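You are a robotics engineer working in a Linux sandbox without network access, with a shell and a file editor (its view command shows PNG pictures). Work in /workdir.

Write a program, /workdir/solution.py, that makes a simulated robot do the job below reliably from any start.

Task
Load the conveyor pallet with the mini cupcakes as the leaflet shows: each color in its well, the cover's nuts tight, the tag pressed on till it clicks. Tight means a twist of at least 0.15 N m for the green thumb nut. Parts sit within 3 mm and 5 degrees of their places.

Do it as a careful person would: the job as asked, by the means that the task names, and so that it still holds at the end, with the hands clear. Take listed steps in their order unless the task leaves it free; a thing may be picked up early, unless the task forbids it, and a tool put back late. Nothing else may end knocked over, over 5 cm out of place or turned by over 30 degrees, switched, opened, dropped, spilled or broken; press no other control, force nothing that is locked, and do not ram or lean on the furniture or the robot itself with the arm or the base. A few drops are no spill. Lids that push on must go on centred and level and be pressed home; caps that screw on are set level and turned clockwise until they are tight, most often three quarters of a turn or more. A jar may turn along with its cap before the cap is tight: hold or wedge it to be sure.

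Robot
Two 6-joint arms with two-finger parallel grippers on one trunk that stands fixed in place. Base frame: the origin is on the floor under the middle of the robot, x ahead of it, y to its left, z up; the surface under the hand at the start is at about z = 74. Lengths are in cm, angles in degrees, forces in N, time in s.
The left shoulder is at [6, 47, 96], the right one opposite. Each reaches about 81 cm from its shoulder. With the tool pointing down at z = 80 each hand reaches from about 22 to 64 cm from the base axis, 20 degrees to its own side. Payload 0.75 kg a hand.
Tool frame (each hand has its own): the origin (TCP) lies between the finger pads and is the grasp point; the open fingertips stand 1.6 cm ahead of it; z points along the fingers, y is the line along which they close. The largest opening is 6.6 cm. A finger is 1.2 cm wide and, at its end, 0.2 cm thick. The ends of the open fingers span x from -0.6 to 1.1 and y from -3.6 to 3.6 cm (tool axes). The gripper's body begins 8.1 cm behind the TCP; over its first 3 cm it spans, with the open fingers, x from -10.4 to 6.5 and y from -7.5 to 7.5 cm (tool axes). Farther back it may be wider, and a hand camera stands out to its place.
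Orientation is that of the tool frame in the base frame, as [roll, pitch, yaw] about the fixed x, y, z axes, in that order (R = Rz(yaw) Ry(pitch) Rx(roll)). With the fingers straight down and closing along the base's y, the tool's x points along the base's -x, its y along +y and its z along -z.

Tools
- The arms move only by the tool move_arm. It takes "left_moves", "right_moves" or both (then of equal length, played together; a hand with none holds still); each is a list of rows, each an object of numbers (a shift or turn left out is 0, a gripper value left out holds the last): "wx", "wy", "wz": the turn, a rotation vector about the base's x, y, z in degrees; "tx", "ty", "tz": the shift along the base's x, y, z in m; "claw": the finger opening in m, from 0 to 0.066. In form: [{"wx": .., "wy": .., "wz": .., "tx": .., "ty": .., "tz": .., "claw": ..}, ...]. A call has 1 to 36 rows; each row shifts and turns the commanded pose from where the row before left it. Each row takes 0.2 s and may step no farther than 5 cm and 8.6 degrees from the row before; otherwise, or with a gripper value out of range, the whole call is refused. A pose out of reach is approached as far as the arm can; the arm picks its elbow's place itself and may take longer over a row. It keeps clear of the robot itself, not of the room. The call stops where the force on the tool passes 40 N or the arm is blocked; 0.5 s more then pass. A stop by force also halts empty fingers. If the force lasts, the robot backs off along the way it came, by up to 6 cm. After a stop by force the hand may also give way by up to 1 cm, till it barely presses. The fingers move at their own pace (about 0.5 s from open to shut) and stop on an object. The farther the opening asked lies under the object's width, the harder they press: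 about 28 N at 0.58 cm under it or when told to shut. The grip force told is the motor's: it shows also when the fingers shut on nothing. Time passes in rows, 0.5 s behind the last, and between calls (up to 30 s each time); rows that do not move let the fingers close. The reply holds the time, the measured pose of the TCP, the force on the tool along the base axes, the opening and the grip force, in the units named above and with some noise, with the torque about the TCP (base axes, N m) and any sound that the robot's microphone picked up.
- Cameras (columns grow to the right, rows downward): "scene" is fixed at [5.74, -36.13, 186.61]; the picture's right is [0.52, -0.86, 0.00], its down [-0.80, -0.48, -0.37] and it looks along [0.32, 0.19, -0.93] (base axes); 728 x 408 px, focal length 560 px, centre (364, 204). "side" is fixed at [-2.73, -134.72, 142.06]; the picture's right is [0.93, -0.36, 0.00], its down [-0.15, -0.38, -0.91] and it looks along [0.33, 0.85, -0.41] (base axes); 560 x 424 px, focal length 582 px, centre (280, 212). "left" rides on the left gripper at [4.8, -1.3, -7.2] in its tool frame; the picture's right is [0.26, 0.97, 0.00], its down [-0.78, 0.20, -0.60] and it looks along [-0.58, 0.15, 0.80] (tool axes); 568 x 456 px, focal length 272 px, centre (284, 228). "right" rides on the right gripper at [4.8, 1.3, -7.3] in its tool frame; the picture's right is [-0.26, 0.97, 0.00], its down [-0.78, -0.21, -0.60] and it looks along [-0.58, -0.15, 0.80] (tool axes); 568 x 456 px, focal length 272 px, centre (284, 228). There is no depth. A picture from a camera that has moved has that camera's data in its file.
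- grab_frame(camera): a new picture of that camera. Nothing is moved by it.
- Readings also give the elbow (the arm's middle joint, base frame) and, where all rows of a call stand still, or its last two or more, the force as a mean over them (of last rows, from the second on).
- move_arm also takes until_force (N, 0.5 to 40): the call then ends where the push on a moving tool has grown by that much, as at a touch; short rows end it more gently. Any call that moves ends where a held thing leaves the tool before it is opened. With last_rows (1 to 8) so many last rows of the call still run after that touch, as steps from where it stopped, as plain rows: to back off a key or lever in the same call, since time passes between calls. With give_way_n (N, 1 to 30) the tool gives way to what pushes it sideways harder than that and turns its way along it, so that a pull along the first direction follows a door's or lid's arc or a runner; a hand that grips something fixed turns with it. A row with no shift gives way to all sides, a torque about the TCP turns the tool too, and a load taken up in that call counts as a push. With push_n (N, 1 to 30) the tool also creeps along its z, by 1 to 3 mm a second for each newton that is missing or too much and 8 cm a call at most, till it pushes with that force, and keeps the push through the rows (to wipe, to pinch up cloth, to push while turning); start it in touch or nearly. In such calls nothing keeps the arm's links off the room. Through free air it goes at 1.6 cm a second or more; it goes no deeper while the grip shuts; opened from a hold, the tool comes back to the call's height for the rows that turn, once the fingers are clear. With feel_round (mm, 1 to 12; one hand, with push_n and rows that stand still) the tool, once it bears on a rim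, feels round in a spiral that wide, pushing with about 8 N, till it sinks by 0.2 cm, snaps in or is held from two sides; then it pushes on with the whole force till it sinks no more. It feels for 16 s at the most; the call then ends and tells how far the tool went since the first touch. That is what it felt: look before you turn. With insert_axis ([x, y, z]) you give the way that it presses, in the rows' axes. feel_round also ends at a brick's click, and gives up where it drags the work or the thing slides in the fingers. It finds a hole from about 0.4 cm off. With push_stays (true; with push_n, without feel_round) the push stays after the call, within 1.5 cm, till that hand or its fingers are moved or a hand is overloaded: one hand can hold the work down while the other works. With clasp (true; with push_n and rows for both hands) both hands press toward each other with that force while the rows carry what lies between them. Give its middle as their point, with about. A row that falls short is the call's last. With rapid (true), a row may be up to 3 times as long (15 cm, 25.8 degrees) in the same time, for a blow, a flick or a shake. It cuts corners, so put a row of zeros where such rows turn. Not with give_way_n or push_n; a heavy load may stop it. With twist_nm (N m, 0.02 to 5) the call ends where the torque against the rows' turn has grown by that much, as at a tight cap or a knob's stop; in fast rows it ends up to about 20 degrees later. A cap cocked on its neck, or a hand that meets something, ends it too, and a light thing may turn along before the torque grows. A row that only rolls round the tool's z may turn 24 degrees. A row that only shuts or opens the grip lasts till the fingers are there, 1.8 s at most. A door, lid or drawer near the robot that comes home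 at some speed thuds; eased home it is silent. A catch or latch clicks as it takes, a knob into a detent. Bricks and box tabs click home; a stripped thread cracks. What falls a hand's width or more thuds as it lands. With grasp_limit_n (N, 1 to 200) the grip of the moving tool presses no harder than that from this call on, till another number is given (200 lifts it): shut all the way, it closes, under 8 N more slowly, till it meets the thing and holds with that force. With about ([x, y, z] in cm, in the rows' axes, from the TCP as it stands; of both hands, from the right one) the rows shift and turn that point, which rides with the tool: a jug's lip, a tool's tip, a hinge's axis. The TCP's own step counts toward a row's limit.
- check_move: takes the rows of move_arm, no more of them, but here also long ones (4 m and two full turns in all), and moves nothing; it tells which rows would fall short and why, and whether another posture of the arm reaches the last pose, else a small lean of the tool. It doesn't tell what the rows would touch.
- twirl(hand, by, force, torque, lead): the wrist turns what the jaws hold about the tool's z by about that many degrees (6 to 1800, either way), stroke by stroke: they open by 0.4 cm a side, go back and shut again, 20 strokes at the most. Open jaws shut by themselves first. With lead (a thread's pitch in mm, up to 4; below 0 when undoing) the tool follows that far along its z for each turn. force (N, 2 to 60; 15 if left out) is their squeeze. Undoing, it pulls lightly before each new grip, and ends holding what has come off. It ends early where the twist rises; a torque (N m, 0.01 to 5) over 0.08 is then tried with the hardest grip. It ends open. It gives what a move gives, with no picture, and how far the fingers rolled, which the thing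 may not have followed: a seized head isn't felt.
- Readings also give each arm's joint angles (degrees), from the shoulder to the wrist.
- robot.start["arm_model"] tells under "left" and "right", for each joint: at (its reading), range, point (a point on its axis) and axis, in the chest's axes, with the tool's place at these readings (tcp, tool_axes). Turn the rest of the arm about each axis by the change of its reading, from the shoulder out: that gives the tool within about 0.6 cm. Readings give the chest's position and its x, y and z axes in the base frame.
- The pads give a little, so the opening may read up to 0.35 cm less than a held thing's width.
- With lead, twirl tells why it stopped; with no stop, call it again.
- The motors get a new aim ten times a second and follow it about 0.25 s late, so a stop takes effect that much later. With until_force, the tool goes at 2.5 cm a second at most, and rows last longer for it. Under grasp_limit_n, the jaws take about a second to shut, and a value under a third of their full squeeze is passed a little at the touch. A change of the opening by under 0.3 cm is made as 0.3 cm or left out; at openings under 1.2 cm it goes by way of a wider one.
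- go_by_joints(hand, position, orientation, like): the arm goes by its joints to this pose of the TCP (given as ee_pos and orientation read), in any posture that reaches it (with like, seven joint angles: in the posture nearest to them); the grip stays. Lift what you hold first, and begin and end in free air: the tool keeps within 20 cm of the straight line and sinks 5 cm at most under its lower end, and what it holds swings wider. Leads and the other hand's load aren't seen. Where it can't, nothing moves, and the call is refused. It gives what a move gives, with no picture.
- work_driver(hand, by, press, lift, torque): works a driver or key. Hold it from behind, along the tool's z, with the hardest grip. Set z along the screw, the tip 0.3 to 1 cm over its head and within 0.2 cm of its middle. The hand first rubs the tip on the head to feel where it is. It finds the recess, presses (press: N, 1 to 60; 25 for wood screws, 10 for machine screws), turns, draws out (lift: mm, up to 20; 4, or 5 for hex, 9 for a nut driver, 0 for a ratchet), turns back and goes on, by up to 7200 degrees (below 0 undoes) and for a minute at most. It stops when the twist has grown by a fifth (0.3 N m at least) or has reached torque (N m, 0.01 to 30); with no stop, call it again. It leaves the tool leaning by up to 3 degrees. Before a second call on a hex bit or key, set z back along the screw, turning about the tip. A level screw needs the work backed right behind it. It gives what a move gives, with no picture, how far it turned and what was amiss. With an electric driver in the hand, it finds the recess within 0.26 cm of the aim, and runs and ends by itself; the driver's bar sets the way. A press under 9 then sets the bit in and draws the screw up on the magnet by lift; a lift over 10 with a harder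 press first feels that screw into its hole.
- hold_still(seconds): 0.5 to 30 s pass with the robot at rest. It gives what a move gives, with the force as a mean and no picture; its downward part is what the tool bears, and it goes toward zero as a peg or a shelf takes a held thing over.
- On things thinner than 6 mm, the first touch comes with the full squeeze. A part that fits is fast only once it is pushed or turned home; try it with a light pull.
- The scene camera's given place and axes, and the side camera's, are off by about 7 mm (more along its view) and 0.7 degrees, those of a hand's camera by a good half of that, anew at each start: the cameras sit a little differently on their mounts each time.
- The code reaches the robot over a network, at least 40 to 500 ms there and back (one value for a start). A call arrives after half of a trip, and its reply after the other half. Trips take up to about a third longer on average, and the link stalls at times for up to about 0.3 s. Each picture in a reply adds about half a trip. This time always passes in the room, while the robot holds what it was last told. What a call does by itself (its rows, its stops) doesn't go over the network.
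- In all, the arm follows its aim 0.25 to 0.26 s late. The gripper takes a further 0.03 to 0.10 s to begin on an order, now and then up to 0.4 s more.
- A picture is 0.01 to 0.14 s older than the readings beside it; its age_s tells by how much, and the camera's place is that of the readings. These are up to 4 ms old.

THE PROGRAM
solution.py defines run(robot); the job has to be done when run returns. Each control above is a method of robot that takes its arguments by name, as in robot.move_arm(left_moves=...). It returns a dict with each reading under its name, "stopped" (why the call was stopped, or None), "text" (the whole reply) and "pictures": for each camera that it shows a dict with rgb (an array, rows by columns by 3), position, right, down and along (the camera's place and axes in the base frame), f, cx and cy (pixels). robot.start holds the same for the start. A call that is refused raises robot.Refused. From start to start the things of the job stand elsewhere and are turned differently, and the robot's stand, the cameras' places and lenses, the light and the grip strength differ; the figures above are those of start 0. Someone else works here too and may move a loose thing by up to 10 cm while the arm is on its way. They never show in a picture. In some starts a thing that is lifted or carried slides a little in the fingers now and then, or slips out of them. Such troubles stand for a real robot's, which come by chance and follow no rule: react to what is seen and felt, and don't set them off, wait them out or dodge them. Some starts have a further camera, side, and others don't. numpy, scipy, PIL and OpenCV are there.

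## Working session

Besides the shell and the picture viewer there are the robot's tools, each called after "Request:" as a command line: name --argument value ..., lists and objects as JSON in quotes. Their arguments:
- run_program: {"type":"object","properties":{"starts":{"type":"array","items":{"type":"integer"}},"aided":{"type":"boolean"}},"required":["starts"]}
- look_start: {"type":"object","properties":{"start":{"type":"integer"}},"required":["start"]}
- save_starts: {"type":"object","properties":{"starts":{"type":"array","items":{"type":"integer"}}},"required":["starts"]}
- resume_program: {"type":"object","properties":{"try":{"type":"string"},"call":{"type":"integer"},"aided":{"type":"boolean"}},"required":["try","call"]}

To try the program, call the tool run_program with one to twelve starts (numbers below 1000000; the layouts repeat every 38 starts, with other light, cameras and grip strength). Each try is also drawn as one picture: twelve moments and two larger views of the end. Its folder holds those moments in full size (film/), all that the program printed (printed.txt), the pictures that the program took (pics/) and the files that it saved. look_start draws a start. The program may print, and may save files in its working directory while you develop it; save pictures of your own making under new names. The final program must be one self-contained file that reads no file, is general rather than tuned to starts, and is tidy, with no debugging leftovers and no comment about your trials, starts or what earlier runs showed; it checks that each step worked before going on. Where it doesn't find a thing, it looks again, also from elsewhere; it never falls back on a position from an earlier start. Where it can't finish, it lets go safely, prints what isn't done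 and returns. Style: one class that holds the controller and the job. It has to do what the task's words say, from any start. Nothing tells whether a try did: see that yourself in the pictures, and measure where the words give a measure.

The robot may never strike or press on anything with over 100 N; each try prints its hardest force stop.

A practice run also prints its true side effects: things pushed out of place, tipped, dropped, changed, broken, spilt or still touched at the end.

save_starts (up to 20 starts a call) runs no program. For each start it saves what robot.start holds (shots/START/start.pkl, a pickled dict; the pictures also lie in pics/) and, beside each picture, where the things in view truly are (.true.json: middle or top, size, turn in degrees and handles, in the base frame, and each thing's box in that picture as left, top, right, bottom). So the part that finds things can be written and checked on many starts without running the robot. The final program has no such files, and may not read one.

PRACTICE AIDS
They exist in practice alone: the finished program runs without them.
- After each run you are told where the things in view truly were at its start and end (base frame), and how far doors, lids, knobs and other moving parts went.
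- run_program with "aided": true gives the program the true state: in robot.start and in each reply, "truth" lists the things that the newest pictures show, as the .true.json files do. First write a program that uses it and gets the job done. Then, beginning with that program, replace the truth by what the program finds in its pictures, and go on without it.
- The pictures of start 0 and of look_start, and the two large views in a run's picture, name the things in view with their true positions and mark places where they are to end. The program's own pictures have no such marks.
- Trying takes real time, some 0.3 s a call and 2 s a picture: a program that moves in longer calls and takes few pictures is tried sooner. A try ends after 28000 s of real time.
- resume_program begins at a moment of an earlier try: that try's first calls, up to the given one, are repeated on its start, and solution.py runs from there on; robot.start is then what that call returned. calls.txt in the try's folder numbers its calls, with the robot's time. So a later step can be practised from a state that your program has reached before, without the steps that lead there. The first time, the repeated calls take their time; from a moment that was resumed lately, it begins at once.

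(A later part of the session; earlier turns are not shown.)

```bash
cd /workdir && cat src/50_core.py src/60_skills.py
```

```text
# ---------------------------------------------------------------- the controller and the job

class PalletLoader:
    """Keeps one estimate of the arms' errors and of where all things are, and does the job with it."""

    def __init__(self, robot):
        self.robot, self.reply = robot, robot.start
        self.state, self.doubt = np.zeros(0), np.zeros((0, 0))
        self.arms, self.cameras = {}, {}
        for hand in HANDS:
            joints = read_joints(hand, robot.start)
            tool = forward(hand, joints)[0]
            errors = self.add_state(rad(np.r_[DRIFT, [2.0] * 6, 0, 0.1, 0.15, 0.6, 0.6, 0, 0, 0, 0, 0.3, 0.3, 0]))
            self.arms[hand] = SimpleNamespace(joints=joints, command=tool, errors=errors, lag=np.zeros(6),
                                              push=0.0, parked=False,
                                              fingers=self.add_thing("fingers", np.eye(4), [0.03] * 3 + [0] * 3, hand))
            self.cameras[hand] = self.add_thing("camera", inv(tool) @ self.camera_pose(robot.start["pictures"][hand]),
                                                np.r_[0.3, 0.3, 0.5, rad([0.5] * 3)], hand)
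        for name in set(robot.start["pictures"]) - set(HANDS):
            self.cameras[name] = self.add_thing("camera", self.camera_pose(robot.start["pictures"][name]),
                                                np.r_[0.7, 0.7, 1.2, rad([0.8] * 3)])
        self.pallet, self.leaflet = (self.add_thing(kind, None, np.zeros(6)) for kind in ("pallet", "leaflet"))
        self.load = [self.add_thing(seat.kind, None, np.zeros(6), seat=seat) for step in STEPS for seat in step]
        self.nest, self.cover = (part for part in self.load if not part.colour)
        self.parts = [self.nest, self.pallet, self.leaflet, self.cover] + [part for part in self.load if part.colour]
        self.table = self.workplace = self.taken_from = None
        self.clicked = False

    # ------------------------------------------------------------ the estimate

    @staticmethod
    def camera_pose(picture):
        axes = np.stack([picture["right"], picture["down"], picture["along"]], 1)
        return frame(picture["position"], Rotation.from_matrix(axes).as_matrix())

    @property
    def things(self):
        """The parts whose places are known."""
        return [part for part in self.parts if part.base is not None]

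    def add_state(self, spread):
        at = slice(len(self.state), len(self.state) + len(spread))
        self.state, self.doubt = np.pad(self.state, (0, len(spread))), np.pad(self.doubt, (0, len(spread)))
        self.doubt[at, at] = np.diag(np.square(spread))
        return at

    def add_thing(self, kind, base, spread, parent=None, seat=None):
        return SimpleNamespace(at=self.add_state(spread), kind=kind, parent=parent, base=base,
                               seat=seat, colour=seat and seat.colour, done=False, tried=[])

    def joint_errors(self, hand, joints):
        """How a joint's true angle hangs on the arm's errors: drift, offset, sag and play."""
        torques = gravity_torques(hand, joints)
        return np.hstack([np.eye(6), np.eye(6), np.diag(torques), np.diag(np.tanh(torques / 0.05))])

    def locate(self, what):
        """The pose of a hand's tool or of a thing, and its twist for each number of the state."""
        slope = np.zeros((6, len(self.state)))
        if what is None:
            return np.eye(4), slope
        if isinstance(what, str):
            arm = self.arms[what]
            errors = self.joint_errors(what, arm.joints)
            pose, axes, points = forward(what, arm.joints + errors @ self.state[arm.errors])
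            slope[:, arm.errors] = np.vstack([np.cross(points, axes).T, axes.T]) @ errors
            return pose, slope
        pose, slope = self.locate(what.parent)
        pose = pose @ what.base @ nudge(self.state[what.at])
        slope[:, what.at] = twists(pose)
        return pose, slope

    def pose(self, what):
        return self.locate(what)[0]

    def relation(self, thing, other):
        """The thing's pose in the other's axes, and its step in its own axes for each number of the state."""
        (pose, slope), (other_pose, other_slope) = self.locate(thing), self.locate(other)
        return inv(other_pose) @ pose, inv(twists(pose)) @ (slope - other_slope)

    def attach(self, thing, parent, spread, base=None):
        """From now on the thing rides with the parent: where it is, or anew at the given base."""
        change = np.eye(len(self.state))
        thing.base, change[thing.at] = self.relation(thing, parent) if base is None else (base, 0)
        self.doubt = change @ self.doubt @ change.T
        thing.parent = parent
        self.state[thing.at] = 0
        self.loosen(thing, spread)

    def loosen(self, thing, spread):
        self.doubt[thing.at, thing.at] += np.diag(np.square(spread))

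    def take_readings(self, reply):
        self.reply = reply
        self.clicked |= any(sound in str(reply.get("heard")) for sound in ("snap", "click"))
        for hand, arm in self.arms.items():
            joints = read_joints(hand, reply)
            kept = np.exp(-norm(joints - arm.joints) / rad(40))
            arm.joints = joints
            drift = slice(arm.errors.start, arm.errors.start + 6)
            self.state[drift] *= kept
            self.doubt[drift] *= kept
            self.doubt[:, drift] *= kept
            self.doubt[drift, drift] += (1 - kept ** 2) * np.diag(rad(DRIFT) ** 2)
        return reply

    def opening(self, hand):
        return self.reply[hand + "_grip_width"]

    # ------------------------------------------------------------ looking

    def grab(self, camera):
        return self.robot.grab_frame(camera=camera)["pictures"][camera]

    def look(self, camera, *things):
        """Corrects the estimate by a new picture, and tells for each thing whether it was seen."""
        picture = self.grab(camera)
        return [self.observe(camera, picture, thing) for thing in things]

    def blind_spots(self, camera, picture):
        if camera in HANDS:
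            return finger_mask(picture, self.relation(self.cameras[camera], camera)[0], self.opening(camera))
        return np.zeros(picture["rgb"].shape[:2], np.uint8)

    def observe(self, camera, picture, thing):
        lens = self.cameras[camera]
        mask, eye_pose = self.blind_spots(camera, picture), self.pose(lens)
        others = [(other.kind, inv(self.pose(other))) for other in self.things if other is not thing]

        def hidden(points, pixels, pose):
            if thing.kind == "fingers":
                return np.zeros(len(points), bool)
            return (mask[tuple(pixels.round().astype(int).T[::-1])] > 0) | obscured(
                thing, apply(eye_pose @ pose, points), eye_pose[:3, 3], others)

        pose, _, doubt = self.sighting(thing, lens)
        fit = fit_edges(picture, thing, pose, doubt, hidden)
        for slack in (SLACK_HELD, SLACK_SLID) if thing.parent in HANDS else (SLACK_RESTING,):
            if fit is None or fit.part > 0.8 and fit.surprise < 20:
                break
            moved = fit_edges(picture, thing, pose, doubt + np.diag(slack ** 2), hidden)
            if moved and moved.part > max(0.7, fit.part + (0.1 if fit.surprise < 20 else -0.02)) and moved.surprise < 20:
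                self.loosen(thing, slack)
                fit = moved
                break
        self.last_fit = fit
        if fit is None or fit.length < 25:
            return None
        if fit.part < 0.6 or fit.surprise > 25:
            return False
        self.correct(thing, lens, fit.pose, fit.info, fit.pull)
        return True

    def sighting(self, thing, lens):
        """The thing's relation to a camera, and the covariance of that pose in one picture."""
        pose, slope = self.relation(thing, lens)
        shake = inv(twists(pose)) * np.r_[[0.01] * 3, rad([0.03] * 3)]
        return pose, slope, slope @ self.doubt @ slope.T + shake @ shake.T

    def correct(self, thing, lens, seen, info, pull):
        """Takes in a measurement of the thing's pose in the camera's axes, given as normal equations at seen."""
        before = self.state.copy()
        for _ in range(3):
            pose, slope, doubt = self.sighting(thing, lens)
            gain = self.doubt @ slope.T @ inv(np.eye(6) + info @ doubt)
            self.state = before + gain @ (pull - info @ (own_step(seen, pose) + slope @ (before - self.state)))
        self.doubt -= gain @ info @ slope @ self.doubt
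        self.doubt = (self.doubt + self.doubt.T) / 2

    # ------------------------------------------------------------ moving

    def joints_for(self, hand, pose):
        """The joint readings at which the tool truly has this pose."""
        joints = inverse(hand, pose)
        return joints - self.joint_errors(hand, joints) @ self.state[self.arms[hand].errors]

    def play(self, rows, **options):
        """Plays rows for one hand or both. A stop that wasn't asked for ends the step that is under way."""
        for first in range(0, max(map(len, rows.values())), 36):
            moves = {hand + "_moves": own[first:first + 36] for hand, own in rows.items()}
            reply = self.take_readings(self.robot.move_arm(**moves, **options))
            if reply["stopped"]:
                for hand in rows:
                    self.arms[hand].command = forward(hand, self.arms[hand].joints)[0]
                if "twist_nm" not in options or "torque" not in reply["stopped"]:
                    raise RuntimeError(reply["stopped"])
        return reply

    def lead(self, hand, joints, way):
        """How far the command has to be ahead of each joint, for its load and for its friction on the given way."""
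        torques = gravity_torques(hand, joints) + self.arms[hand].push * jacobian(hand, joints)[2] / 100
        return self.arms[hand].lag - SAG * torques + way * (FRICTION + LOAD_FRICTION * np.abs(torques))

    def follow(self, paths, free=False, **options):
        """Moves each hand along its path. A joint's command leads it by its friction and lets it rest at the end;
        in free air the lead is corrected by where the joint ends."""
        steps, ends = {}, {}
        for hand, poses in paths.items():
            arm = self.arms[hand]
            aim, way, commands = arm.joints.copy(), np.zeros(6), []
            shift = arm.joints - self.joints_for(hand, self.pose(hand))
            for pose in poses:
                joints = self.joints_for(hand, pose) + shift
                due = np.abs(joints - aim) > rad(0.03)
                way[due], aim[due] = np.sign(joints - aim)[due], joints[due]
                commands.append(aim + self.lead(hand, aim, way))
            commands += [commands[-1]] * 2 + [aim + self.lead(hand, aim, 0.0)]
            commands = [arm.command] + [forward(hand, joints)[0] for joints in commands]
            steps[hand] = np.array([pose_error(*pair) for pair in zip(commands[1:], commands)])
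            arm.command, arm.parked, ends[hand] = commands[-1], False, (aim, np.abs(way))
        counts = np.ceil(np.max([np.maximum(norm(own[:, :3], axis=1) / 4.9, norm(own[:, 3:], axis=1) / rad(8.5))
                                 for own in steps.values()], 0).clip(1)).astype(int)
        reply = self.play({hand: [row_of(step) for step in np.repeat(own / counts[:, None], counts, 0)]
                           for hand, own in steps.items()}, **options)
        for hand, (aim, moved) in ends.items():
            self.arms[hand].lag += 0.35 * free * moved * np.clip(aim - self.arms[hand].joints, -0.006, 0.006)
        return reply

    def move(self, hand, *goals, step=3.0, free=True, **options):
        poses = [self.pose(hand)]
        for goal in goals:
            poses += path_between(hand, poses[-1], goal, step)
        return self.follow({hand: poses[1:]}, free, **options)

    def settle(self, hand, goal, within, tries=3):
        for _ in range(tries):
            error = pose_error(goal, self.pose(hand))
            if norm(error[:3]) < within and norm(error[3:]) < within / 12:
                break
            self.move(hand, goal, step=1.0)
        if norm(pose_error(goal, self.pose(hand))[:3]) > 0.9:
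            raise RuntimeError(f"the {hand} hand doesn't get to its place")

    def resume_control(self, hand):
        """In free air, gives the arm an outright command for where it is, so that later rows add to a known one."""
        arm = self.arms[hand]
        arm.command = forward(hand, arm.joints + self.lead(hand, arm.joints, 0.0))[0]
        self.take_readings(self.robot.go_by_joints(
            hand=hand, position=arm.command[:3, 3].tolist(), like=list(self.reply[hand + "_joint angles"]),
            orientation=Rotation.from_matrix(arm.command[:3, :3]).as_euler("xyz", degrees=True).tolist()))

    def grip(self, hand, width, **options):
        """Opens or shuts the fingers, and waits till they are there or stand."""
        self.play({hand: [{"claw": width / 100}]}, **options)
        before = width
        for _ in range(5):
            if abs(self.opening(hand) - before) > 0.15:
                before = self.opening(hand)
                self.play({hand: [{}]})

    def held_by(self, hand):
        return next((thing for thing in self.things if thing.parent == hand), None)

    def obstacles(self, *without):
        return [(thing.kind, self.pose(thing)) for thing in self.things if thing.parent not in HANDS and thing not in without]

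    def in_way_of(self, hand):
        return self.obstacles() + [("hand", self.pose(OTHER[hand]))]

    def travel(self, hand, goal):
        """Goes to the goal, up, over and down, as low as is clear of everything."""
        start, held = self.pose(hand), self.held_by(hand)
        points, obstacles = hand_points(self.opening(hand)), self.in_way_of(hand)
        if held:
            points = np.vstack([points, apply(self.relation(held, hand)[0], footprint(held.kind))])
        for height in np.arange(min(start[2, 3], goal[2, 3]), 112, 1.5):
            over = [raised(pose, max(0, height - pose[2, 3])) for pose in (start, goal)]
            if gaps(over[:1] + path_between(hand, *over, 2.0), points, obstacles).min() > (2.8 if held else 1.5):
                stops = [pose for pose, end in zip(over, (start, goal)) if pose[2, 3] > end[2, 3]]
                return self.move(hand, *stops, goal, step=2.5 if held else 4.0)
        raise RuntimeError(f"the {hand} hand has no clear way")

    def park(self, *hands):
        """Takes the hands back over the robot's own stand, out of the cameras' and each other's way."""
        for hand in hands:
            if not self.arms[hand].parked:
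                self.travel(hand, PARKED[hand])
                self.arms[hand].parked = True

    def aim_camera(self, hand, target, distance, least_lean=0, roll=0, swings=(0, -25, 25, -50, 50)):
        """Goes to a free pose from which the hand's camera has the target so far away, clear of the fingers.
< truncated lines 282-299 >
...5, 0):
            self.expect(hand, thing)
            self.move(hand, backed(self.pose(thing) @ hold, back), step=1.5)
        self.expect(hand, thing)
        self.settle(hand, self.pose(thing) @ hold, 0.1)

    def holds(self, hand, kind):
        return abs(self.opening(hand) - GRIPS[kind].width) < 0.4 and self.reply[hand + "_grasp_force"] > 1

    def close_on(self, hand, kind):
        self.grip(hand, 0, grasp_limit_n=GRIPS[kind].squeeze)
        if not self.holds(hand, kind):
            raise RuntimeError(f"the {hand} hand has no hold of the {kind}")

    def take(self, part, plan):
        hand = plan.hand
        part.tried.append(yaw_of(self.pose(part) @ plan.hold) + np.pi)
        self.park(OTHER[hand])
        self.reach_for(hand, part, plan.hold, GRIPS[part.kind].opening)
        self.close_on(hand, part.kind)
        self.taken_from = part.parent, self.relation(part, part.parent)[0]
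        self.attach(part, hand, np.r_[0.15, 0.15, 0.05, rad([1.2, 1.2, 2])])
        self.move(hand, raised(self.pose(hand), 3), step=1.0)
        self.watch(hand)
        if self.relation(part, hand)[0][2, 3] > inv(plan.hold)[2, 3] + 0.6:
            raise RuntimeError(f"the {name_of(part)} has slid down in the fingers")

    def check_hold(self, hand):
        part = self.held_by(hand)
        if not self.holds(hand, part.kind):
            raise RuntimeError(f"the {name_of(part)} has left the fingers")
        self.loosen(part, np.r_[0.03, 0.03, 0.03, rad([0.3, 0.3, 0.3])])
        return part

    def watch(self, hand, *marks):
        """Checks how the held part lies in the fingers. Tells whether the picture shows one of the marks, too."""
        part = self.check_hold(hand)
        *shown, held = self.look(hand, *marks, part)
        if held is False:
            raise RuntimeError(f"the {name_of(part)} has shifted in the fingers")
        return any(shown)

    def marks(self):
        """What shows where the pallet is."""
        return [self.pallet] + [self.nest] * (self.nest.done and not self.cover.done)

    def tool_for(self, hand, parent, place, height=0.0):
        """The tool's pose at which the held part is so high over a place, given in the parent's axes."""
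        return self.pose(parent) @ raised(place, height) @ inv(self.relation(self.held_by(hand), hand)[0])

    def hover(self, hand, parent, place, high, low):
        """Carries the held part over the place, and brings it down by sight to just above it."""
        marks = self.marks() if parent else []
        self.travel(hand, self.tool_for(hand, parent, place, high))
        if not self.watch(hand, *marks) and marks:
            raise RuntimeError("the pallet isn't where it should be")
        self.move(hand, self.tool_for(hand, parent, place, low), step=1.2)
        self.watch(hand, *marks)
        self.settle(hand, self.tool_for(hand, parent, place, low), 0.07)

    def lower(self, hand, parent, place, height):
        self.move(hand, self.tool_for(hand, parent, place, height), step=0.5, free=False)

    def wiggle_on(self, hand, place, top, twist, height):
        """Lowers the held part in a small spiral till its holes find the studs, whose tops are so high over its place.
        height() looks how high the part is. What the hand drifts as it presses is allowed for in the next try."""
        part, aim = self.held_by(hand), place
        spiral = [upright((radius * np.cos(k * np.pi / 4), radius * np.sin(k * np.pi / 4), top - 0.2 - 0.021 * k),
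                          twist * radius * np.sin(k * np.pi / 2.7))
                  for k in range(22) for radius in [0.16 * min(1, k / 6, (21 - k) / 4)]]
        for _ in range(3):
            self.settle(hand, self.tool_for(hand, self.pallet, place, top + 0.35), 0.07, 4)
            height()
            self.move(hand, *(self.tool_for(hand, self.pallet, aim @ step) for step in spiral), step=0.5, free=False)
            if height() < top - 0.35:
                return
            drift = (self.relation(part, self.pallet)[0] - place)[:3, 3] * (1, 1, 0)
            aim = frame(-np.clip(0.6 * drift, -0.15, 0.15)) @ aim
        raise RuntimeError(f"the {name_of(part)} doesn't go on")

    def let_go(self, hand, parent, place, spread):
        part = self.held_by(hand)
        self.grip(hand, GRIPS[part.kind].opening)
        self.attach(part, parent, spread, place)

    def rise(self, hand, by=5.0):
        self.move(hand, raised(self.pose(hand), by), step=1.5)

    def check_seat(self, hand, part, place, within):
        seen = self.look(hand, *self.marks(), part)[-1]
        if not seen or norm(own_step(place, self.relation(part, self.pallet)[0])[:3]) > within:
            raise RuntimeError(f"the {name_of(part)} doesn't sit in its place")

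    def set_down(self, hand, parent, place):
        part = self.held_by(hand)
        self.hover(hand, parent, place, 5.0 if parent else 3.0, 1.7)
        self.lower(hand, parent, place, 0.0)
        self.let_go(hand, parent, place, np.r_[0.25, 0.25, 0.15 if parent else 0.02, rad([1.5, 1.5, 1.5])])
        self.rise(hand)
        self.expect(hand, part)

    # ------------------------------------------------------------ making room

    def seat_of(self, part, shift=(0, 0, 0)):
        return frame(shift) @ self.pose(self.pallet) @ part.seat.pose

    def over_seat(self, part):
        return part.parent is self.pallet and norm((self.pose(part) - self.seat_of(part))[:2, 3]) < 0.4

    def loose_parts(self):
        return [part for part in self.load if part.parent is None]

    def pair_up(self, shift=(0, 0, 0)):
        """Gives each of two like parts the seat that suits it better."""
        for pair in combinations(self.loose_parts(), 2):
            if pair[0].colour and pair[0].colour == pair[1].colour:
                kept, swapped = (sum(effort(part.kind, self.pose(part), self.seat_of(owner, shift))
                                     for part, owner in zip(pair, owners)) for owners in (pair, pair[::-1]))
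                if swapped < kept - 0.1:
                    pair[0].seat, pair[1].seat = pair[1].seat, pair[0].seat

    def put_aside(self, part, shift=(0, 0, 0), in_the_way=lambda kind, pose: False):
        """Moves a small part to a free spot from which its seat is easy to reach. Tells whether it could."""
        start, obstacles, radius = self.pose(part), self.obstacles(part), SOLIDS[part.kind][0][2]
        xs, ys = (np.arange(low + radius, high - radius, 1.5) for low, high in zip(*self.table))
        places = np.array([(x, y, TABLE) for x in xs for y in ys])
        room = np.min([sweep_gap(self.pose(self.pallet), shift, places), norm(places - start[:3, 3], axis=1)] + [
            distance_to(SOLIDS[kind], apply(inv(pose), places + UP)) for kind, pose in obstacles], 0) - radius
        seat, tried = self.seat_of(part, shift), []

        def cost(place, gap):
            spot = upright(place)
            return (lean_cost(least_lean(start, spot)) + 2 * effort(part.kind, spot, seat) + 0.15 * max(0, 5.5 - gap) ** 2
                    + 0.02 * norm(place - start[:3, 3]) + 0.2 * max(0, away(nearest_hand(spot), spot) - 54))

        for place, _ in sorted(zip(places[room > 2.4], room[room > 2.4]), key=lambda spot: cost(*spot)):
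            if len(tried) < 20 and all(norm(place - old) > 4 for old in tried) and not in_the_way(part.kind, upright(place)):
                tried.append(place)
                plan = plan_carry(part.kind, start, upright(place), obstacles, tried=part.tried)
                if plan:
                    self.take(part, plan)
                    self.set_down(plan.hand, None, upright(place) @ plan.turn)
                    part.tried.clear()
                    return True
        return False

    def fetch(self, part):
        """Takes the part so that it can be seated; gives the hand and the part's place on the pallet."""
        for _ in range(3):
            plan = plan_carry(part.kind, self.pose(part), self.seat_of(part), self.obstacles(part), True, tried=part.tried)
            if plan:
                self.take(part, plan)
                return plan.hand, part.seat.pose @ plan.turn
            if not part.colour and not plan_carry(part.kind, self.pose(part), self.seat_of(part), [], seating=True):
                self.workplace = None
                break
            nearest = sorted((other for other in self.loose_parts() if other.colour),
                             key=lambda other: norm((self.pose(other) - self.pose(part))[:3, 3]))
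            if not any(self.put_aside(other) for other in nearest[:3]):
                break
        raise RuntimeError(f"no hand can bring the {name_of(part)} to its place")

    def stud_reach(self, shift=(0, 0, 0)):
        return max(away(nearest_hand(seat), seat) for seat in (self.seat_of(part, shift) for part in self.load if part.kind == "nut"))

    def plan_slide(self):
        """How far to slide the pallet, so that upright hands reach its studs and all seats are easy to reach,
        how each hand holds its stud on the way (not at all if it may stay), and whether that place suits all parts."""
        pallet, loose = self.pose(self.pallet), self.loose_parts()
        starts = [self.pose(part) for part in loose]
        outlines = [apply(start, footprint(part.kind)) for part, start in zip(loose, starts)]
        large = self.obstacles(*(thing for thing in self.things if thing.parent or thing.colour), self.pallet)
        walls = np.vstack([np.zeros((1, 3))] + [apply(pose, footprint(kind)) for kind, pose in large])
        costs = {}
        for shift in ((x, y, 0) for x in np.arange(-21, 7, 1.5) for y in np.arange(-24, 25, 1.5)):
            slides, strip = any(shift), apply(pallet, footprint("pallet"))[:, 0].min() + shift[0] - self.table[0][0]
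            if slides and (sweep_gap(pallet, shift, walls).min() < 1.5 or strip < 5.3):
                continue
            self.pair_up(shift)
            short = max(0, self.stud_reach(shift) - (55.8 if slides else 57.3))
            costs[shift] = slides + 0.05 * norm(shift) + 20 * (short > 0) + short + sum(
                effort(part.kind, start, self.seat_of(part, shift)) * (0.5 if part.colour else 1.2)
                + slides * (sweep_gap(pallet, shift, outline).min() < 1.5) for part, start, outline in zip(loose, starts, outlines))
        boxed_in = [(part.kind, start) for part, start in zip(loose, starts)
                    if part.colour and not plan_carry(part.kind, start, start, large)]
        choices = []
        for shift in sorted(costs, key=costs.get):
            holds = self.stud_holds(shift, large) if any(shift) else {}
            if holds is not None:
                plans = [plan_carry(part.kind, start, self.seat_of(part, shift), [], seating=True)
                         for part, start in zip(loose, starts) if not part.colour]
                plans += [plan_carry(kind, start, start, self.once_loaded(shift)) for kind, start in boxed_in]
                choices.append((costs[shift] + 15 * plans.count(None), shift, holds, all(plans)))
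                if all(plans) or len(choices) > 30:
                    break
        _, shift, holds, suits = min(choices)
        self.pair_up(shift)
        return np.array(shift), holds, suits

    def stud_holds(self, shift, obstacles):
        """Each hand's pose in the pallet's axes as it holds the stud on its side for a slide, or None."""
        pallet, holds = self.pose(self.pallet), {}
        for hand, stud in zip(HANDS, sorted((frame((x, y, 0)) for x, y in STUDS), key=lambda stud: -(pallet @ stud)[1, 3])):
            plan = plan_carry("stud", pallet @ stud, frame(shift) @ pallet @ stud, obstacles, hands=[hand])
            if plan is None:
                return None
            holds[hand] = stud @ plan.hold
        return holds

    def once_loaded(self, shift):
        """The large obstacles, as they will be when the pallet has slid and its cover is on."""
        return ([(part.kind, self.seat_of(part, shift)) for part in (self.nest, self.cover)]
                + [("pallet", frame(shift) @ self.pose(self.pallet))] + self.obstacles(self.pallet, *self.load))

    def slide_paths(self, shift, starts):
        count = int(norm(shift) / 0.7) + 3
        return {hand: [frame(shift * part) @ start for part in (1 - np.cos(np.linspace(0, np.pi, count))) / 2]
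                for hand, start in starts.items()}

    def slide(self, shift, holds):
        """Draws the pallet over the table, each hand by one of its studs."""
        self.park(*HANDS)
        for hand, hold in holds.items():
            self.reach_for(hand, self.pallet, hold, GRIPS["stud"].opening)
        for hand in HANDS:
            self.close_on(hand, "stud")
        before = np.mean([self.pose(hand)[:3, 3] for hand in HANDS], 0)
        try:
            self.follow(self.slide_paths(shift, {hand: self.pose(hand) for hand in HANDS}))
        finally:
            went = (np.mean([self.pose(hand)[:3, 3] for hand in HANDS], 0) - before) * (1, 1, 0)
            self.attach(self.pallet, None, np.r_[0.4, 0.4, 0.01, rad([0.1, 0.1, 2])], frame(went) @ self.pose(self.pallet))
        self.follow({hand: [self.pose(hand)] for hand in HANDS})
        for hand in HANDS:
            self.grip(hand, GRIPS["stud"].opening)
        for hand in HANDS:
            self.rise(hand, 8)
            self.expect(hand, self.pallet)

    def clear_up(self, shift, holds):
        """Puts aside the small parts that are in the way of the slide, or that the loaded pallet would cut off."""
        pallet = self.pose(self.pallet)
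        hands = sum(self.slide_paths(shift, {hand: pallet @ hold for hand, hold in holds.items()}).values(), [])

        loaded = self.once_loaded(shift)

        def blocks(kind, pose):
            return bool(holds) and (sweep_gap(pallet, shift, apply(pose, footprint(kind))).min() < 1.5
                                    or gaps(hands, hand_points(GRIPS["stud"].opening), [(kind, pose)]).min() < 0.6)

        def in_the_way(kind, pose):
            plan = not blocks(kind, pose) and plan_carry(kind, pose, pose, loaded)
            return not plan or plan.cost > 9

        for _ in self.load:
            parts = [part for part in self.loose_parts() if part.colour and in_the_way(part.kind, self.pose(part))]
            parts.sort(key=lambda part: (part.kind != "cupcake", -self.pose(part)[1, 3]))
            if not any(self.put_aside(part, shift, in_the_way) for part in parts):
                break
        for part in parts:
            if blocks(part.kind, self.pose(part)):
                raise RuntimeError(f"the {name_of(part)} is in the pallet's way")

    def make_room(self):
        for _ in range(3):
            shift, holds, suits = self.plan_slide()
            self.clear_up(shift, holds)
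            if holds:
                self.slide(shift, holds)
            if not holds or suits and self.stud_reach() < 57.5:
                break
        self.workplace = self.pose(self.pallet)
```

```bash
cd /workdir && cat src/70_job.py src/90_run.py
```

```text
    # ------------------------------------------------------------ the leaflet's steps

    def fit_plate(self, plate):
        """Puts the nest or the cover over the two studs, while the other hand's camera watches the far one."""
        hand, place = self.fetch(plate)
        helper, top = OTHER[hand], STUD_TOP - SEAT[plate.kind]

        def ear_height():
            """How high the higher ear is over its seat; inf if that isn't seen. From right above, the clear cover shows badly."""
            self.check_hold(hand)
            own = self.look(hand, *self.marks(), *[plate] * (plate is self.nest))
            *shown, seen = self.look(helper, *self.marks(), plate)
            if not any(shown + own[:len(shown)]):
                raise RuntimeError("the pallet isn't where it should be")
            ears = apply(self.relation(plate, self.pallet)[0], [(x, y, 0) for x, y in STUDS])
            return np.inf if seen is False else ears[:, 2].max() - SEAT[plate.kind]

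        self.travel(hand, self.tool_for(hand, self.pallet, place, 6.5 if plate is self.cover else 4.5))
        end = min(apply(self.pose(self.pallet), [(0.75 * x, y, STUD_TOP) for x, y in STUDS]),
                  key=lambda point: norm(point - SHOULDER[helper]))
        slant = bearing(helper, end) - yaw_of(self.pose(self.pallet))
        across = [swing for swing in (0, -15, 15, -30, 30) if abs(np.sin(slant + rad(swing))) > 0.55]
        self.grip(helper, OPEN)
        if not any(self.aim_camera(helper, end, distance, 29, swings=across) for distance in (21, 25, 29)):
            helper = hand
        ear_height()
        self.move(hand, self.tool_for(hand, self.pallet, place, top + 0.9), step=1.2)
        ear_height()
        self.wiggle_on(hand, place, top, rad(3), ear_height)
        self.lower(hand, self.pallet, place, -0.25)
        if ear_height() > 0.45:
            raise RuntimeError(f"the {plate.kind} doesn't go down")
        self.lower(hand, self.pallet, place, 0.0)
        self.let_go(hand, self.pallet, place, np.r_[0.1, 0.1, 0.1, rad([0.5, 0.3, 0.4])])
        self.rise(hand, 7)
        self.check_seat(helper, plate, place, 0.35)

    def seat_cupcake(self, cupcake):
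        hand, place = self.fetch(cupcake)
        self.set_down(hand, self.pallet, place)
        self.check_seat(hand, cupcake, place, 0.6)

    def roll(self, hand, degrees, count):
        """Rows that turn the tool about its own axis, clockwise as seen from behind it."""
        return [row_of(np.r_[0, 0, 0, self.arms[hand].command[:3, 2] * rad(degrees / count)])] * count + [{}]

    def turn_nut(self, hand, squeeze):
        """Four strokes, forth with the fingers shut and back with them open."""
        forth = [{"claw": 0.0}] + self.roll(hand, STROKE, 3)
        back = [{"claw": TURN_OPENING / 100}] + self.roll(hand, -STROKE, 3)
        self.play({hand: (forth + back) * 3 + forth}, grasp_limit_n=squeeze)
        self.arms[hand].command = self.arms[hand].command @ upright((0, 0, 0), rad(STROKE))

    def is_tight(self, hand):
        """A slow stroke, clear of the cover, that ends where the nut stands well more than the least twist."""
        self.grip(hand, 0, grasp_limit_n=FIRM)
        if self.play({hand: self.roll(hand, 32, 10)}, twist_nm=TIGHT + 0.05)["stopped"]:
            return True
        self.play({hand: [{"claw": TURN_OPENING / 100}] + self.roll(hand, -32, 2)})
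        return False

    def set_on_stud(self, nut):
        hand, place = self.fetch(nut)
        self.hover(hand, self.pallet, place, 4.5, STUD_TOP - SEAT["nut"] + 0.4)
        self.lower(hand, self.pallet, place, 0.35)
        self.watch(hand, self.pallet)
        self.let_go(hand, self.pallet, raised(place, 0.6), np.r_[0.05, 0.05, 0.15, rad([1, 1, 0])])

    def screw_on(self, nut):
        """Sets the nut on its stud and turns it, firmly once it is nearly down on the cover, till it is tight."""
        if not self.over_seat(nut):
            self.set_on_stud(nut)
        hand, inward = nearest_hand(self.seat_of(nut)), 0 if nut.seat.pose[0, 3] < 0 else np.pi
        hold = nut.seat.pose @ hold_for("nut", inward, TURN_LEAN) @ upright((0, 0, 0), rad(-STROKE / 2))
        if norm((self.pose(hand) - self.pose(nut))[:3, 3]) > 4:
            self.park(OTHER[hand])
            self.reach_for(hand, nut, inv(self.relation(nut, self.pallet)[0]) @ hold, GRIPS["nut"].opening)
        self.loosen(self.pallet, [0.2, 0.2, 0, 0, 0, rad(0.8)])
        self.loosen(nut, [0, 0, 0.4, 0, 0, 0])
        state, doubt = self.state.copy(), self.doubt.copy()
        for _ in range(24):
            self.grip(hand, TURN_OPENING)
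            state[self.pallet.at] = self.state[self.pallet.at]          # the pallet may creep under the strokes,
            self.state, self.doubt = state.copy(), doubt.copy()         # but the same view again adds no certainty
            if not self.look(hand, self.pallet, nut)[1]:
                raise RuntimeError("the nut isn't on its stud")
            self.settle(hand, self.pose(self.pallet) @ hold, 0.1)
            down = self.relation(nut, self.pallet)[0][2, 3] < SEAT["nut"] + 0.22
            if down and self.is_tight(hand):
                break
            self.turn_nut(hand, FIRM if down else GRIPS["nut"].squeeze)
        else:
            raise RuntimeError("the nut doesn't get tight")
        self.grip(hand, GRIPS["nut"].opening)
        self.rise(hand)
        self.resume_control(hand)
        self.check_seat(hand, nut, nut.seat.pose, 0.35)

    def set_on_pin(self, tag):
        hand, place = self.fetch(tag)
        top = PIN_TOP - SEAT["tag"]

        def height():
            self.watch(hand, self.pallet)
            return self.relation(tag, self.pallet)[0][2, 3] - SEAT["tag"]

        self.hover(hand, self.pallet, place, 4.5, top + 0.4)
        self.wiggle_on(hand, place, top, 0.0, height)
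        self.let_go(hand, self.pallet, raised(place, 0.1), np.r_[0.1, 0.1, 0.2, rad([2, 2, 0])])
        self.rise(hand, 4)
        self.check_seat(hand, tag, tag.seat.pose, 0.5)

    def press_on(self, tag):
        """Sets the tag on its pin and presses on it with the shut fingers, harder by steps, until it clicks."""
        if not self.over_seat(tag):
            self.set_on_pin(tag)
        plan = plan_carry("tag", self.seat_of(tag), self.seat_of(tag), self.obstacles(tag), seating=True)
        if plan is None:
            raise RuntimeError("no hand reaches the tag")
        hand, tips = plan.hand, inv(self.relation(tag, self.pallet)[0]) @ tag.seat.pose @ frame(turn=plan.hold[:3, :3])
        toe = 0.8 if plan.hold[2, 0] < -0.05 else 0.35          # leaning fingers touch with their corner
        self.park(OTHER[hand])
        self.clicked = False
        for aside in (0.0, -0.25, 0.25):
            self.reach_for(hand, tag, raised(tips, 2.3) @ frame((-toe - aside, 0, -TIP)), 0.0)
            self.move(hand, raised(self.pose(hand), -0.45), step=0.3, free=False)
            self.push_down(hand)
            self.rise(hand)
            if self.clicked:
                break
        else:
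            raise RuntimeError("the tag hasn't clicked")
        self.grip(hand, GRIPS["tag"].opening)
        self.check_seat(hand, tag, tag.seat.pose, 0.35)

    def push_down(self, hand):
        try:
            for push in range(14, 100, 7):
                self.arms[hand].push = push
                reply = self.follow({hand: [self.pose(hand)]})
                if self.clicked or norm(reply[hand + "_ft_force"]) > 35:
                    break
        finally:
            self.arms[hand].push = 0.0

    # ------------------------------------------------------------ the job

    def get_ready(self):
        for hand in HANDS:
            if not self.arms[hand].parked:
                self.resume_control(hand)
                self.move(hand, raised(self.pose(hand), 3), tool_pose([30, 30 * SIDE[hand], 102], rad(-35) * SIDE[hand]),
                          PARKED[hand], step=4.0)
                self.arms[hand].parked = True
        self.survey()
        for hand in HANDS:
            self.calibrate(hand)

    def fill(self, seats):
        """Fills one more of a step's seats: the hardest to reach first, but last those that need both hands."""
        def rank(part):
            cost = effort(part.kind, self.pose(part), self.seat_of(part))
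            return part.parent is None, cost >= 5, -cost

        moved = self.workplace is None or norm((self.pose(self.pallet) - self.workplace)[:3, 3]) > 2
        if moved and self.cover.parent is None:
            self.make_room()
        self.pair_up()
        part = min((part for part in self.load if not part.done and any(part.seat is seat for seat in seats)), key=rank)
        {"nest": self.fit_plate, "cupcake": self.seat_cupcake, "cover": self.fit_plate,
         "nut": self.screw_on, "tag": self.press_on}[part.kind](part)
        part.done = True

    def lose(self, part):
        """A part that has left the fingers is sought anew; over the pallet, first right under where it was."""
        pose = self.pose(part)
        if self.over_pallet(part, pose):
            under = upright([*pose[:2, 3], TABLE + SEAT[part.kind] + 0.3], yaw_of(pose))
            self.attach(part, self.pallet, SLACK_FALLEN, inv(self.pose(self.pallet)) @ under)
        else:
            part.parent = part.base = None

    def withdraw(self):
        """Puts back what a hand still holds, and takes the hands away."""
        for hand in sorted(HANDS, key=lambda hand: self.held_by(hand) is not None):
            part = self.held_by(hand)
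            if part and not self.holds(hand, part.kind):
                part = self.lose(part)
            if not self.arms[hand].parked:
                if not part:
                    self.grip(hand, min(OPEN, self.opening(hand) + 1.2))
                self.rise(hand, 4 if self.pose(hand)[2, 3] < 95 else 0)
                self.resume_control(hand)
                if part:
                    self.travel(hand, self.tool_for(hand, *self.taken_from, 2.0))
                    self.look(hand, part)
                    self.lower(hand, *self.taken_from, 0.0)
                    self.let_go(hand, *self.taken_from, SLACK_RESTING)
                    self.rise(hand)
                self.park(hand)

    def attempt(self, step, *arguments):
        """Does a step; after a mishap it puts things back, looks the table over and tries again."""
        for again in range(5):
            try:
                if again:
                    self.withdraw()
                    self.survey()
                step(*arguments)
                return True
            except (RuntimeError, self.robot.Refused) as mishap:
                print(f"At {self.reply['clock']:.0f} s: {mishap}")
        return False

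    def work(self):
        if self.attempt(self.get_ready):
            all(self.attempt(self.fill, step) for step in STEPS for _ in step)
        try:
            self.withdraw()
        except (RuntimeError, self.robot.Refused) as mishap:
            print(f"The hands could not be taken away: {mishap}")
        left = [name_of(part) for part in self.load if not part.done]
        print("Not done: " + ", ".join(left) if left else "The pallet is loaded.")


def run(robot):
    PalletLoader(robot).work()
```

```bash
cd /workdir && sed -n 275,291p src/50_core.py; cat src/55_survey.py; sed -n 1,25p src/60_skills.py; cat src/48_room.py
```

```text
        for hand in hands:
            if not self.arms[hand].parked:
                self.travel(hand, PARKED[hand])
                self.arms[hand].parked = True

    def aim_camera(self, hand, target, distance, least_lean=0, roll=0, swings=(0, -25, 25, -50, 50)):
        """Goes to a free pose from which the hand's camera has the target so far away, clear of the fingers.
        Tells whether there is one."""
        ray = self.relation(self.cameras[hand], hand)[0] @ [*(distance * np.array([0, -0.4, 0.92])), 1]
        for lean in range(least_lean, 66, 4):
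            for swing in swings:
                turn = tool_pose((0, 0, 0), bearing(hand, target) + rad(swing), rad(lean))[:3, :3] @ rot_z(rad(roll))
                pose = frame(target - turn @ ray[:3], turn)
                if reachable(hand, pose, 0.3) and gaps([pose], hand_points(OPEN), self.in_way_of(hand)).min() > 3:
                    self.travel(hand, pose)
                    return True
        return False

    # ------------------------------------------------------------ finding the parts

    def over_pallet(self, part, pose):
        return part.seat is not None and self.pallet.base is not None and distance_to(
            SOLIDS["pallet"][:1], apply(inv(self.pose(self.pallet)), [[*pose[:2, 3], TABLE + 0.5]]))[0] < 0

    def spot(self, part, camera, picture, poses):
        """Confirms the part where it was, or else finds it anew at one of the poses. Tells whether it is seen."""
        lens = self.cameras[camera]
        twins = [self.pose(other) for other in self.things if other is not part and part.colour and other.colour == part.colour]
        poses = [pose for pose in poses if all(norm((pose - twin)[:2, 3]) > 2 for twin in twins)]
        if part.base is not None and any(norm((pose - self.pose(part))[:2, 3]) < 1.5 for pose in poses):
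            if self.observe(camera, picture, part):
                return True
        for pose in poses:
            kept, high = (self.state.copy(), self.doubt.copy(), part.base), self.over_pallet(part, pose)
            self.attach(part, None, np.r_[5, 5, 0.01, rad([0.1, 0.1, 10])] + high * SLACK_FALLEN, pose)
            seen = self.relation(part, lens)[0]
            ray = np.r_[inv(seen)[:3, 3] / norm(seen[:3, 3]), 0, 0, 0]
            info = (np.diag([1, 1, 1, 0, 0, 130]) - np.outer(ray, ray)) / 0.4 ** 2
            if high:
                part.base = pose @ frame(ray[:3] / ray[2] * 1.5)
                seen = self.relation(part, lens)[0]
            self.correct(part, lens, seen, info, np.zeros(6))
            if self.observe(camera, picture, part):
                return True
            self.state, self.doubt, part.base = kept
        return False

    def search(self, camera, parts, on_pallet=False):
        """Looks for the parts on the table, or on the pallet too, and gives those that the picture doesn't show."""
        picture, unseen = self.grab(camera), []
        mask, lens = self.blind_spots(camera, picture), self.cameras[camera]
        for part in self.parts:
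            if part in parts:
                find = find_by_colour if part.colour else find_by_outline
                if not self.spot(part, camera, picture, find(picture, self.pose(lens), mask, part)):
                    unseen.append(part)
            hides = part is self.cover or not part.colour and part.parent is None and not (on_pallet and part is self.pallet)
            if hides and part.base is not None:
                cover_up(mask, picture, self.relation(part, lens)[0], SOLIDS[part.kind])
        return unseen

    def recheck(self, part):
        """Looks closely at a part that was left on the pallet, and forgets its place if it isn't there."""
        hand = nearest_hand(self.pose(part))
        self.grip(hand, OPEN)
        for lean in (10, 30):
            if self.aim_camera(hand, self.pose(part)[:3, 3], 24, lean) and self.look(hand, *self.marks(), part)[-1]:
                break
        else:
            part.parent = part.base = None
        self.park(hand)

    def survey(self):
        """Finds all that isn't seated: with the fixed cameras, and then with the hands' own."""
        self.park(*HANDS)
        for part in self.load:
            if part.parent and not part.done:
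                self.recheck(part)
        unseen = [part for part in self.parts if part.parent is None]
        for camera in sorted(set(self.cameras) - set(HANDS)):
            unseen = unseen and self.search(camera, unseen)
        for hand in HANDS:
            for x, y in ((33, 12), (52, 8), (52, 32), (35, 40)):
                if unseen and self.aim_camera(hand, np.array([x, y * SIDE[hand], TABLE]), 34, 10):
                    unseen = self.search(hand, unseen)
            if unseen and self.pallet.base is not None and self.aim_camera(hand, self.pose(self.pallet)[:3, 3], 30, 5):
                unseen = self.search(hand, unseen, on_pallet=True)
            self.park(hand)
        lost = [name_of(part) for part in self.parts if part.base is None and part is not self.leaflet]
        if lost:
            raise RuntimeError("can't find the " + ", the ".join(lost))
        if self.table is None:
            known = np.vstack([apply(pose, footprint(kind)) for kind, pose in self.obstacles()])
            self.table = known[:, :2].min(0), known[:, :2].max(0)

    def calibrate(self, hand):
        """Shows the pallet to the hand's camera from several sides, and the fingertips before it.
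        That tells the errors of the arm and of the camera."""
        target = min(apply(self.pose(self.pallet), [(9, -2, PALLET_TOP), (-9, -2, PALLET_TOP)]),
                     key=lambda place: norm(place - SHOULDER[hand]))
        views = ((34, 15, 0), (27, 10, 65), (27, 10, -65), (27, 35, 0), (22, -5, 0))
        self.park(OTHER[hand])
        self.grip(hand, OPEN)
        seen = [self.look(hand, self.pallet, self.arms[hand].fingers)[0]
                for view in views if self.aim_camera(hand, target, *view)]
        if seen.count(True) < 3:
            raise RuntimeError(f"the {hand} camera doesn't find the pallet")

    def expect(self, hand, *things):
        for thing, seen in zip(things, self.look(hand, *things)):
            if not seen:
                raise RuntimeError(f"the {name_of(thing)} isn't where it should be")

    # ------------------------------------------------------------ taking and setting down

    def reach_for(self, hand, thing, hold, opening):
        """Brings the open fingers round a thing, looking at it on the way."""
        self.grip(hand, opening)
        self.travel(hand, backed(self.pose(thing) @ hold, 9))
        for back in (4.5, 0):
            self.expect(hand, thing)
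            self.move(hand, backed(self.pose(thing) @ hold, back), step=1.5)
        self.expect(hand, thing)
        self.settle(hand, self.pose(thing) @ hold, 0.1)

    def holds(self, hand, kind):
        return abs(self.opening(hand) - GRIPS[kind].width) < 0.4 and self.reply[hand + "_grasp_force"] > 1

    def close_on(self, hand, kind):
        self.grip(hand, 0, grasp_limit_n=GRIPS[kind].squeeze)
        if not self.holds(hand, kind):
            raise RuntimeError(f"the {hand} hand has no hold of the {kind}")

    def take(self, part, plan):
        hand = plan.hand
        part.tried.append(yaw_of(self.pose(part) @ plan.hold) + np.pi)
        self.park(OTHER[hand])


# ---------------------------------------------------------------- grips and room for them

def grip_data(tips, pad, width, opening, squeeze):
    """How high over the part's underside the fingers end, and at which x and z of the tool they meet it."""
    return SimpleNamespace(tips=tips, pad=np.array([pad[0], 0, pad[1]]), width=width, opening=opening, squeeze=squeeze)


GRIPS = {
    "nest": grip_data(1.1, (0.3, 0.3), 1.15, 3.0, 200),
    "cover": grip_data(6.5, (0.3, 0.85), 3.05, 4.8, 200),
    "cupcake": grip_data(1.6, (0.3, 0.95), 4.05, 5.8, 4),
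    "nut": grip_data(0.4, (0.2, 0.9), 2.6, 3.9, 15),
    "tag": grip_data(0.35, (0.25, 0.9), 2.25, 3.7, 15),
    "stud": grip_data(2.6, (0.3, 0.9), 0.55, 2.4, 200),
}
TIGHT, FIRM = 0.15, 26            # N m on a thumb nut, and N of a grip that can give twice as much
STROKE, TURN_LEAN, TURN_OPENING = 48, 4, 3.4      # degrees, degrees and cm that leave the fingers room beside the cover
HEADINGS = rad(np.arange(0, 360, 15))
LEANS = np.array([0, 6, 12, 18, 24, 30, 35, 39, 42, 45])
MOST_LEAN = {"nest": 36, "cupcake": 30, "cover": 36, "nut": 0, "tag": 18}      # degrees, when a part is seated


def hold_for(kind, heading, lean):
    """The tool's pose in the axes of a part that it grips."""
    hold = tool_pose((0, 0, 0), heading, rad(lean)) @ frame(-GRIPS[kind].pad)
    return raised(hold, GRIPS[kind].tips - apply(hold, FINGER[0][0])[2])


def hand_points(opening):
    """Points on the fingers, the gripper's body, its camera and the wrist, in the tool's axes."""
    points = []
    for z in np.linspace(TIP, -6.5, 9):
        low, high, thick = (np.interp(z, (-4.3, TIP), ends) for ends in ((-2.8, -0.2), (2.9, 0.8), (2.3, 0.2)))
        points += [((low + high) / 2 + along * (high - low) * part, side * (opening / 2 + out), z)
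                   for side in (-1, 1) for part, out in ((0.5, 0), (0.32, thick)) for along in (-1, 0, 1)]
    for *xs, half_y, near, far in ((-2.5, 2.5, 7.5, 7.5, 10.5), (2.5, 6.5, 3.5, 7.2, 11), (-11, -2.5, 3.2, 9.7, 14),
                                   (-4.5, 4.5, 4.5, 14, 23)):
        points += [(x, y, -z) for x in np.linspace(*xs, 4) for y in np.linspace(-half_y, half_y, 5) for z in (near, far)]
    return np.array(points)


def footprint(kind):
    if kind == "leaflet":
        return flat_edge(rounded([(-21, 0, 0), (21, 0, 0), (21, 19, 0), (-21, 19, 0)], 1.5), 0)[0]
    outline = {"pallet": PALLET_OUTLINE, "nest": PLATE_OUTLINE, "cover": PLATE_OUTLINE}.get(kind)
    return flat_edge(ring(0, 0, SOLIDS[kind][0][2]) if outline is None else outline, 0)[0][::3]


def gaps(poses, points, obstacles):
    """How near points that ride with the tool come, in any of the poses, to the table, the stand and each obstacle.
    The farther a point is from the fingertips, the less sure its place, and the more room it is given."""
    margins = np.clip(0.08 * norm(points - TIP * UP, axis=1) - 0.25, 0, 0.7)
    points = np.array([apply(pose, points) for pose in poses])
    bulk = np.array([apply(pose, BULK)[:, ::2] for pose in poses])
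    found = [(points[..., 2] - TABLE - margins).min(), norm(np.maximum(bulk - STAND, 0), axis=-1).min() - 2.7]
    for kind, pose in obstacles:
        local = apply(inv(pose), points)
        half = np.abs(np.array(SOLIDS[kind]))
        near = (np.abs(local[..., :2]) < (half[:, :2] + half[:, 2:4]).max(0) + 3).all(-1) & (local[..., 2] < half[:, 6].max() + 3)
        if near.any():
            found.append((distance_to(SOLIDS[kind], local[near]) - np.broadcast_to(margins, near.shape)[near]).min())
    return np.array(found)


def strain(hand, pose, opening, obstacles):
    """How awkward it is to come to the pose and leave it, straight up or along the fingers; inf if it can't be."""
    poses = [pose, raised(pose, 4), backed(pose, 9), raised(pose, 2), backed(pose, 2), backed(pose, 5)]
    if not all(reachable(hand, pose) for pose in poses[:3]):
        return np.inf
    room = gaps(poses, hand_points(opening), obstacles)
    if room.min() < 0.08:
        return np.inf
    return 2 * (np.maximum(1.2 - room, 0) ** 2).sum() + (inverse(hand, pose)[5] / rad(110)) ** 2


def lean_cost(lean):
    return lean / 30 + (lean / 25) ** 2


def least_lean(*poses):
    """Roughly the lean that it takes for one hand to reach all these places."""
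    return min(max(lean_for(hand, pose) for pose in poses) for hand in HANDS)


def effort(kind, start, goal):
    """Roughly how hard it is to bring a part to its seat; much harder if one hand can't do it alone."""
    lean = least_lean(start, goal) * (1.7 if kind == "nest" else 1)
    if lean <= 0.9 * MOST_LEAN[kind]:
        return lean_cost(lean)
    if kind in ("nest", "cover"):
        return 10 + lean_cost(lean)
    return 5 + lean_cost(least_lean(start)) + lean_cost(least_lean(goal))


def plan_carry(kind, start, goal, obstacles, seating=False, hands=HANDS, tried=()):
    """The easiest way for a hand to take a part at the start and set it down at the goal, or None.
    A round part may be set down turned by any angle, a plate by half a turn. It shuns headings tried in vain."""
    lengthwise = rad([0, 180])
    firsts = {"nest": lengthwise, "stud": HEADINGS[np.abs(np.sin(HEADINGS)) > 0.7]}.get(kind, HEADINGS)
    lasts = lengthwise if kind == "nut" and seating else firsts
    period = {"nest": np.pi, "cover": np.pi, "stud": 2 * np.pi}.get(kind)
    opening, best = GRIPS[kind].opening, SimpleNamespace(cost=np.inf)
    for lean in LEANS[LEANS <= (MOST_LEAN[kind] if seating else 90)]:
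        for hand in hands:
            if lean_cost(lean) > best.cost or lean < max(lean_for(hand, start), lean_for(hand, goal)) - 8:
                continue
            taking = [strain(hand, start @ hold_for(kind, first, lean), opening, obstacles + [(kind, start)])
                      + 0.8 * sum(max(0, np.cos(yaw_of(start) + first - heading)) ** 4 for heading in tried)
                      for first in firsts]
            for last in lasts if min(taking) < np.inf else ():
                setting = lean_cost(lean) + strain(hand, goal @ hold_for(kind, last, lean), opening, obstacles)
                for first, cost in zip(firsts, np.add(taking, setting)):
                    if cost < best.cost and not (period and abs(wrap(last - first, period)) > 0.01):
                        best = SimpleNamespace(cost=cost, hand=hand, hold=hold_for(kind, first, lean),
                                               turn=upright((0, 0, 0), last - first))
    return best if best.cost < np.inf else None


def sweep_gap(pallet, shift, points):
    """How near the pallet comes to each point as it slides by the shift."""
    places = points - np.linspace(0, 1, 9)[:, None, None] * shift
    return distance_to([(0, 0, 16, 7.8, 1.2, -9, 9)], apply(inv(pallet), places)).min(0)
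```

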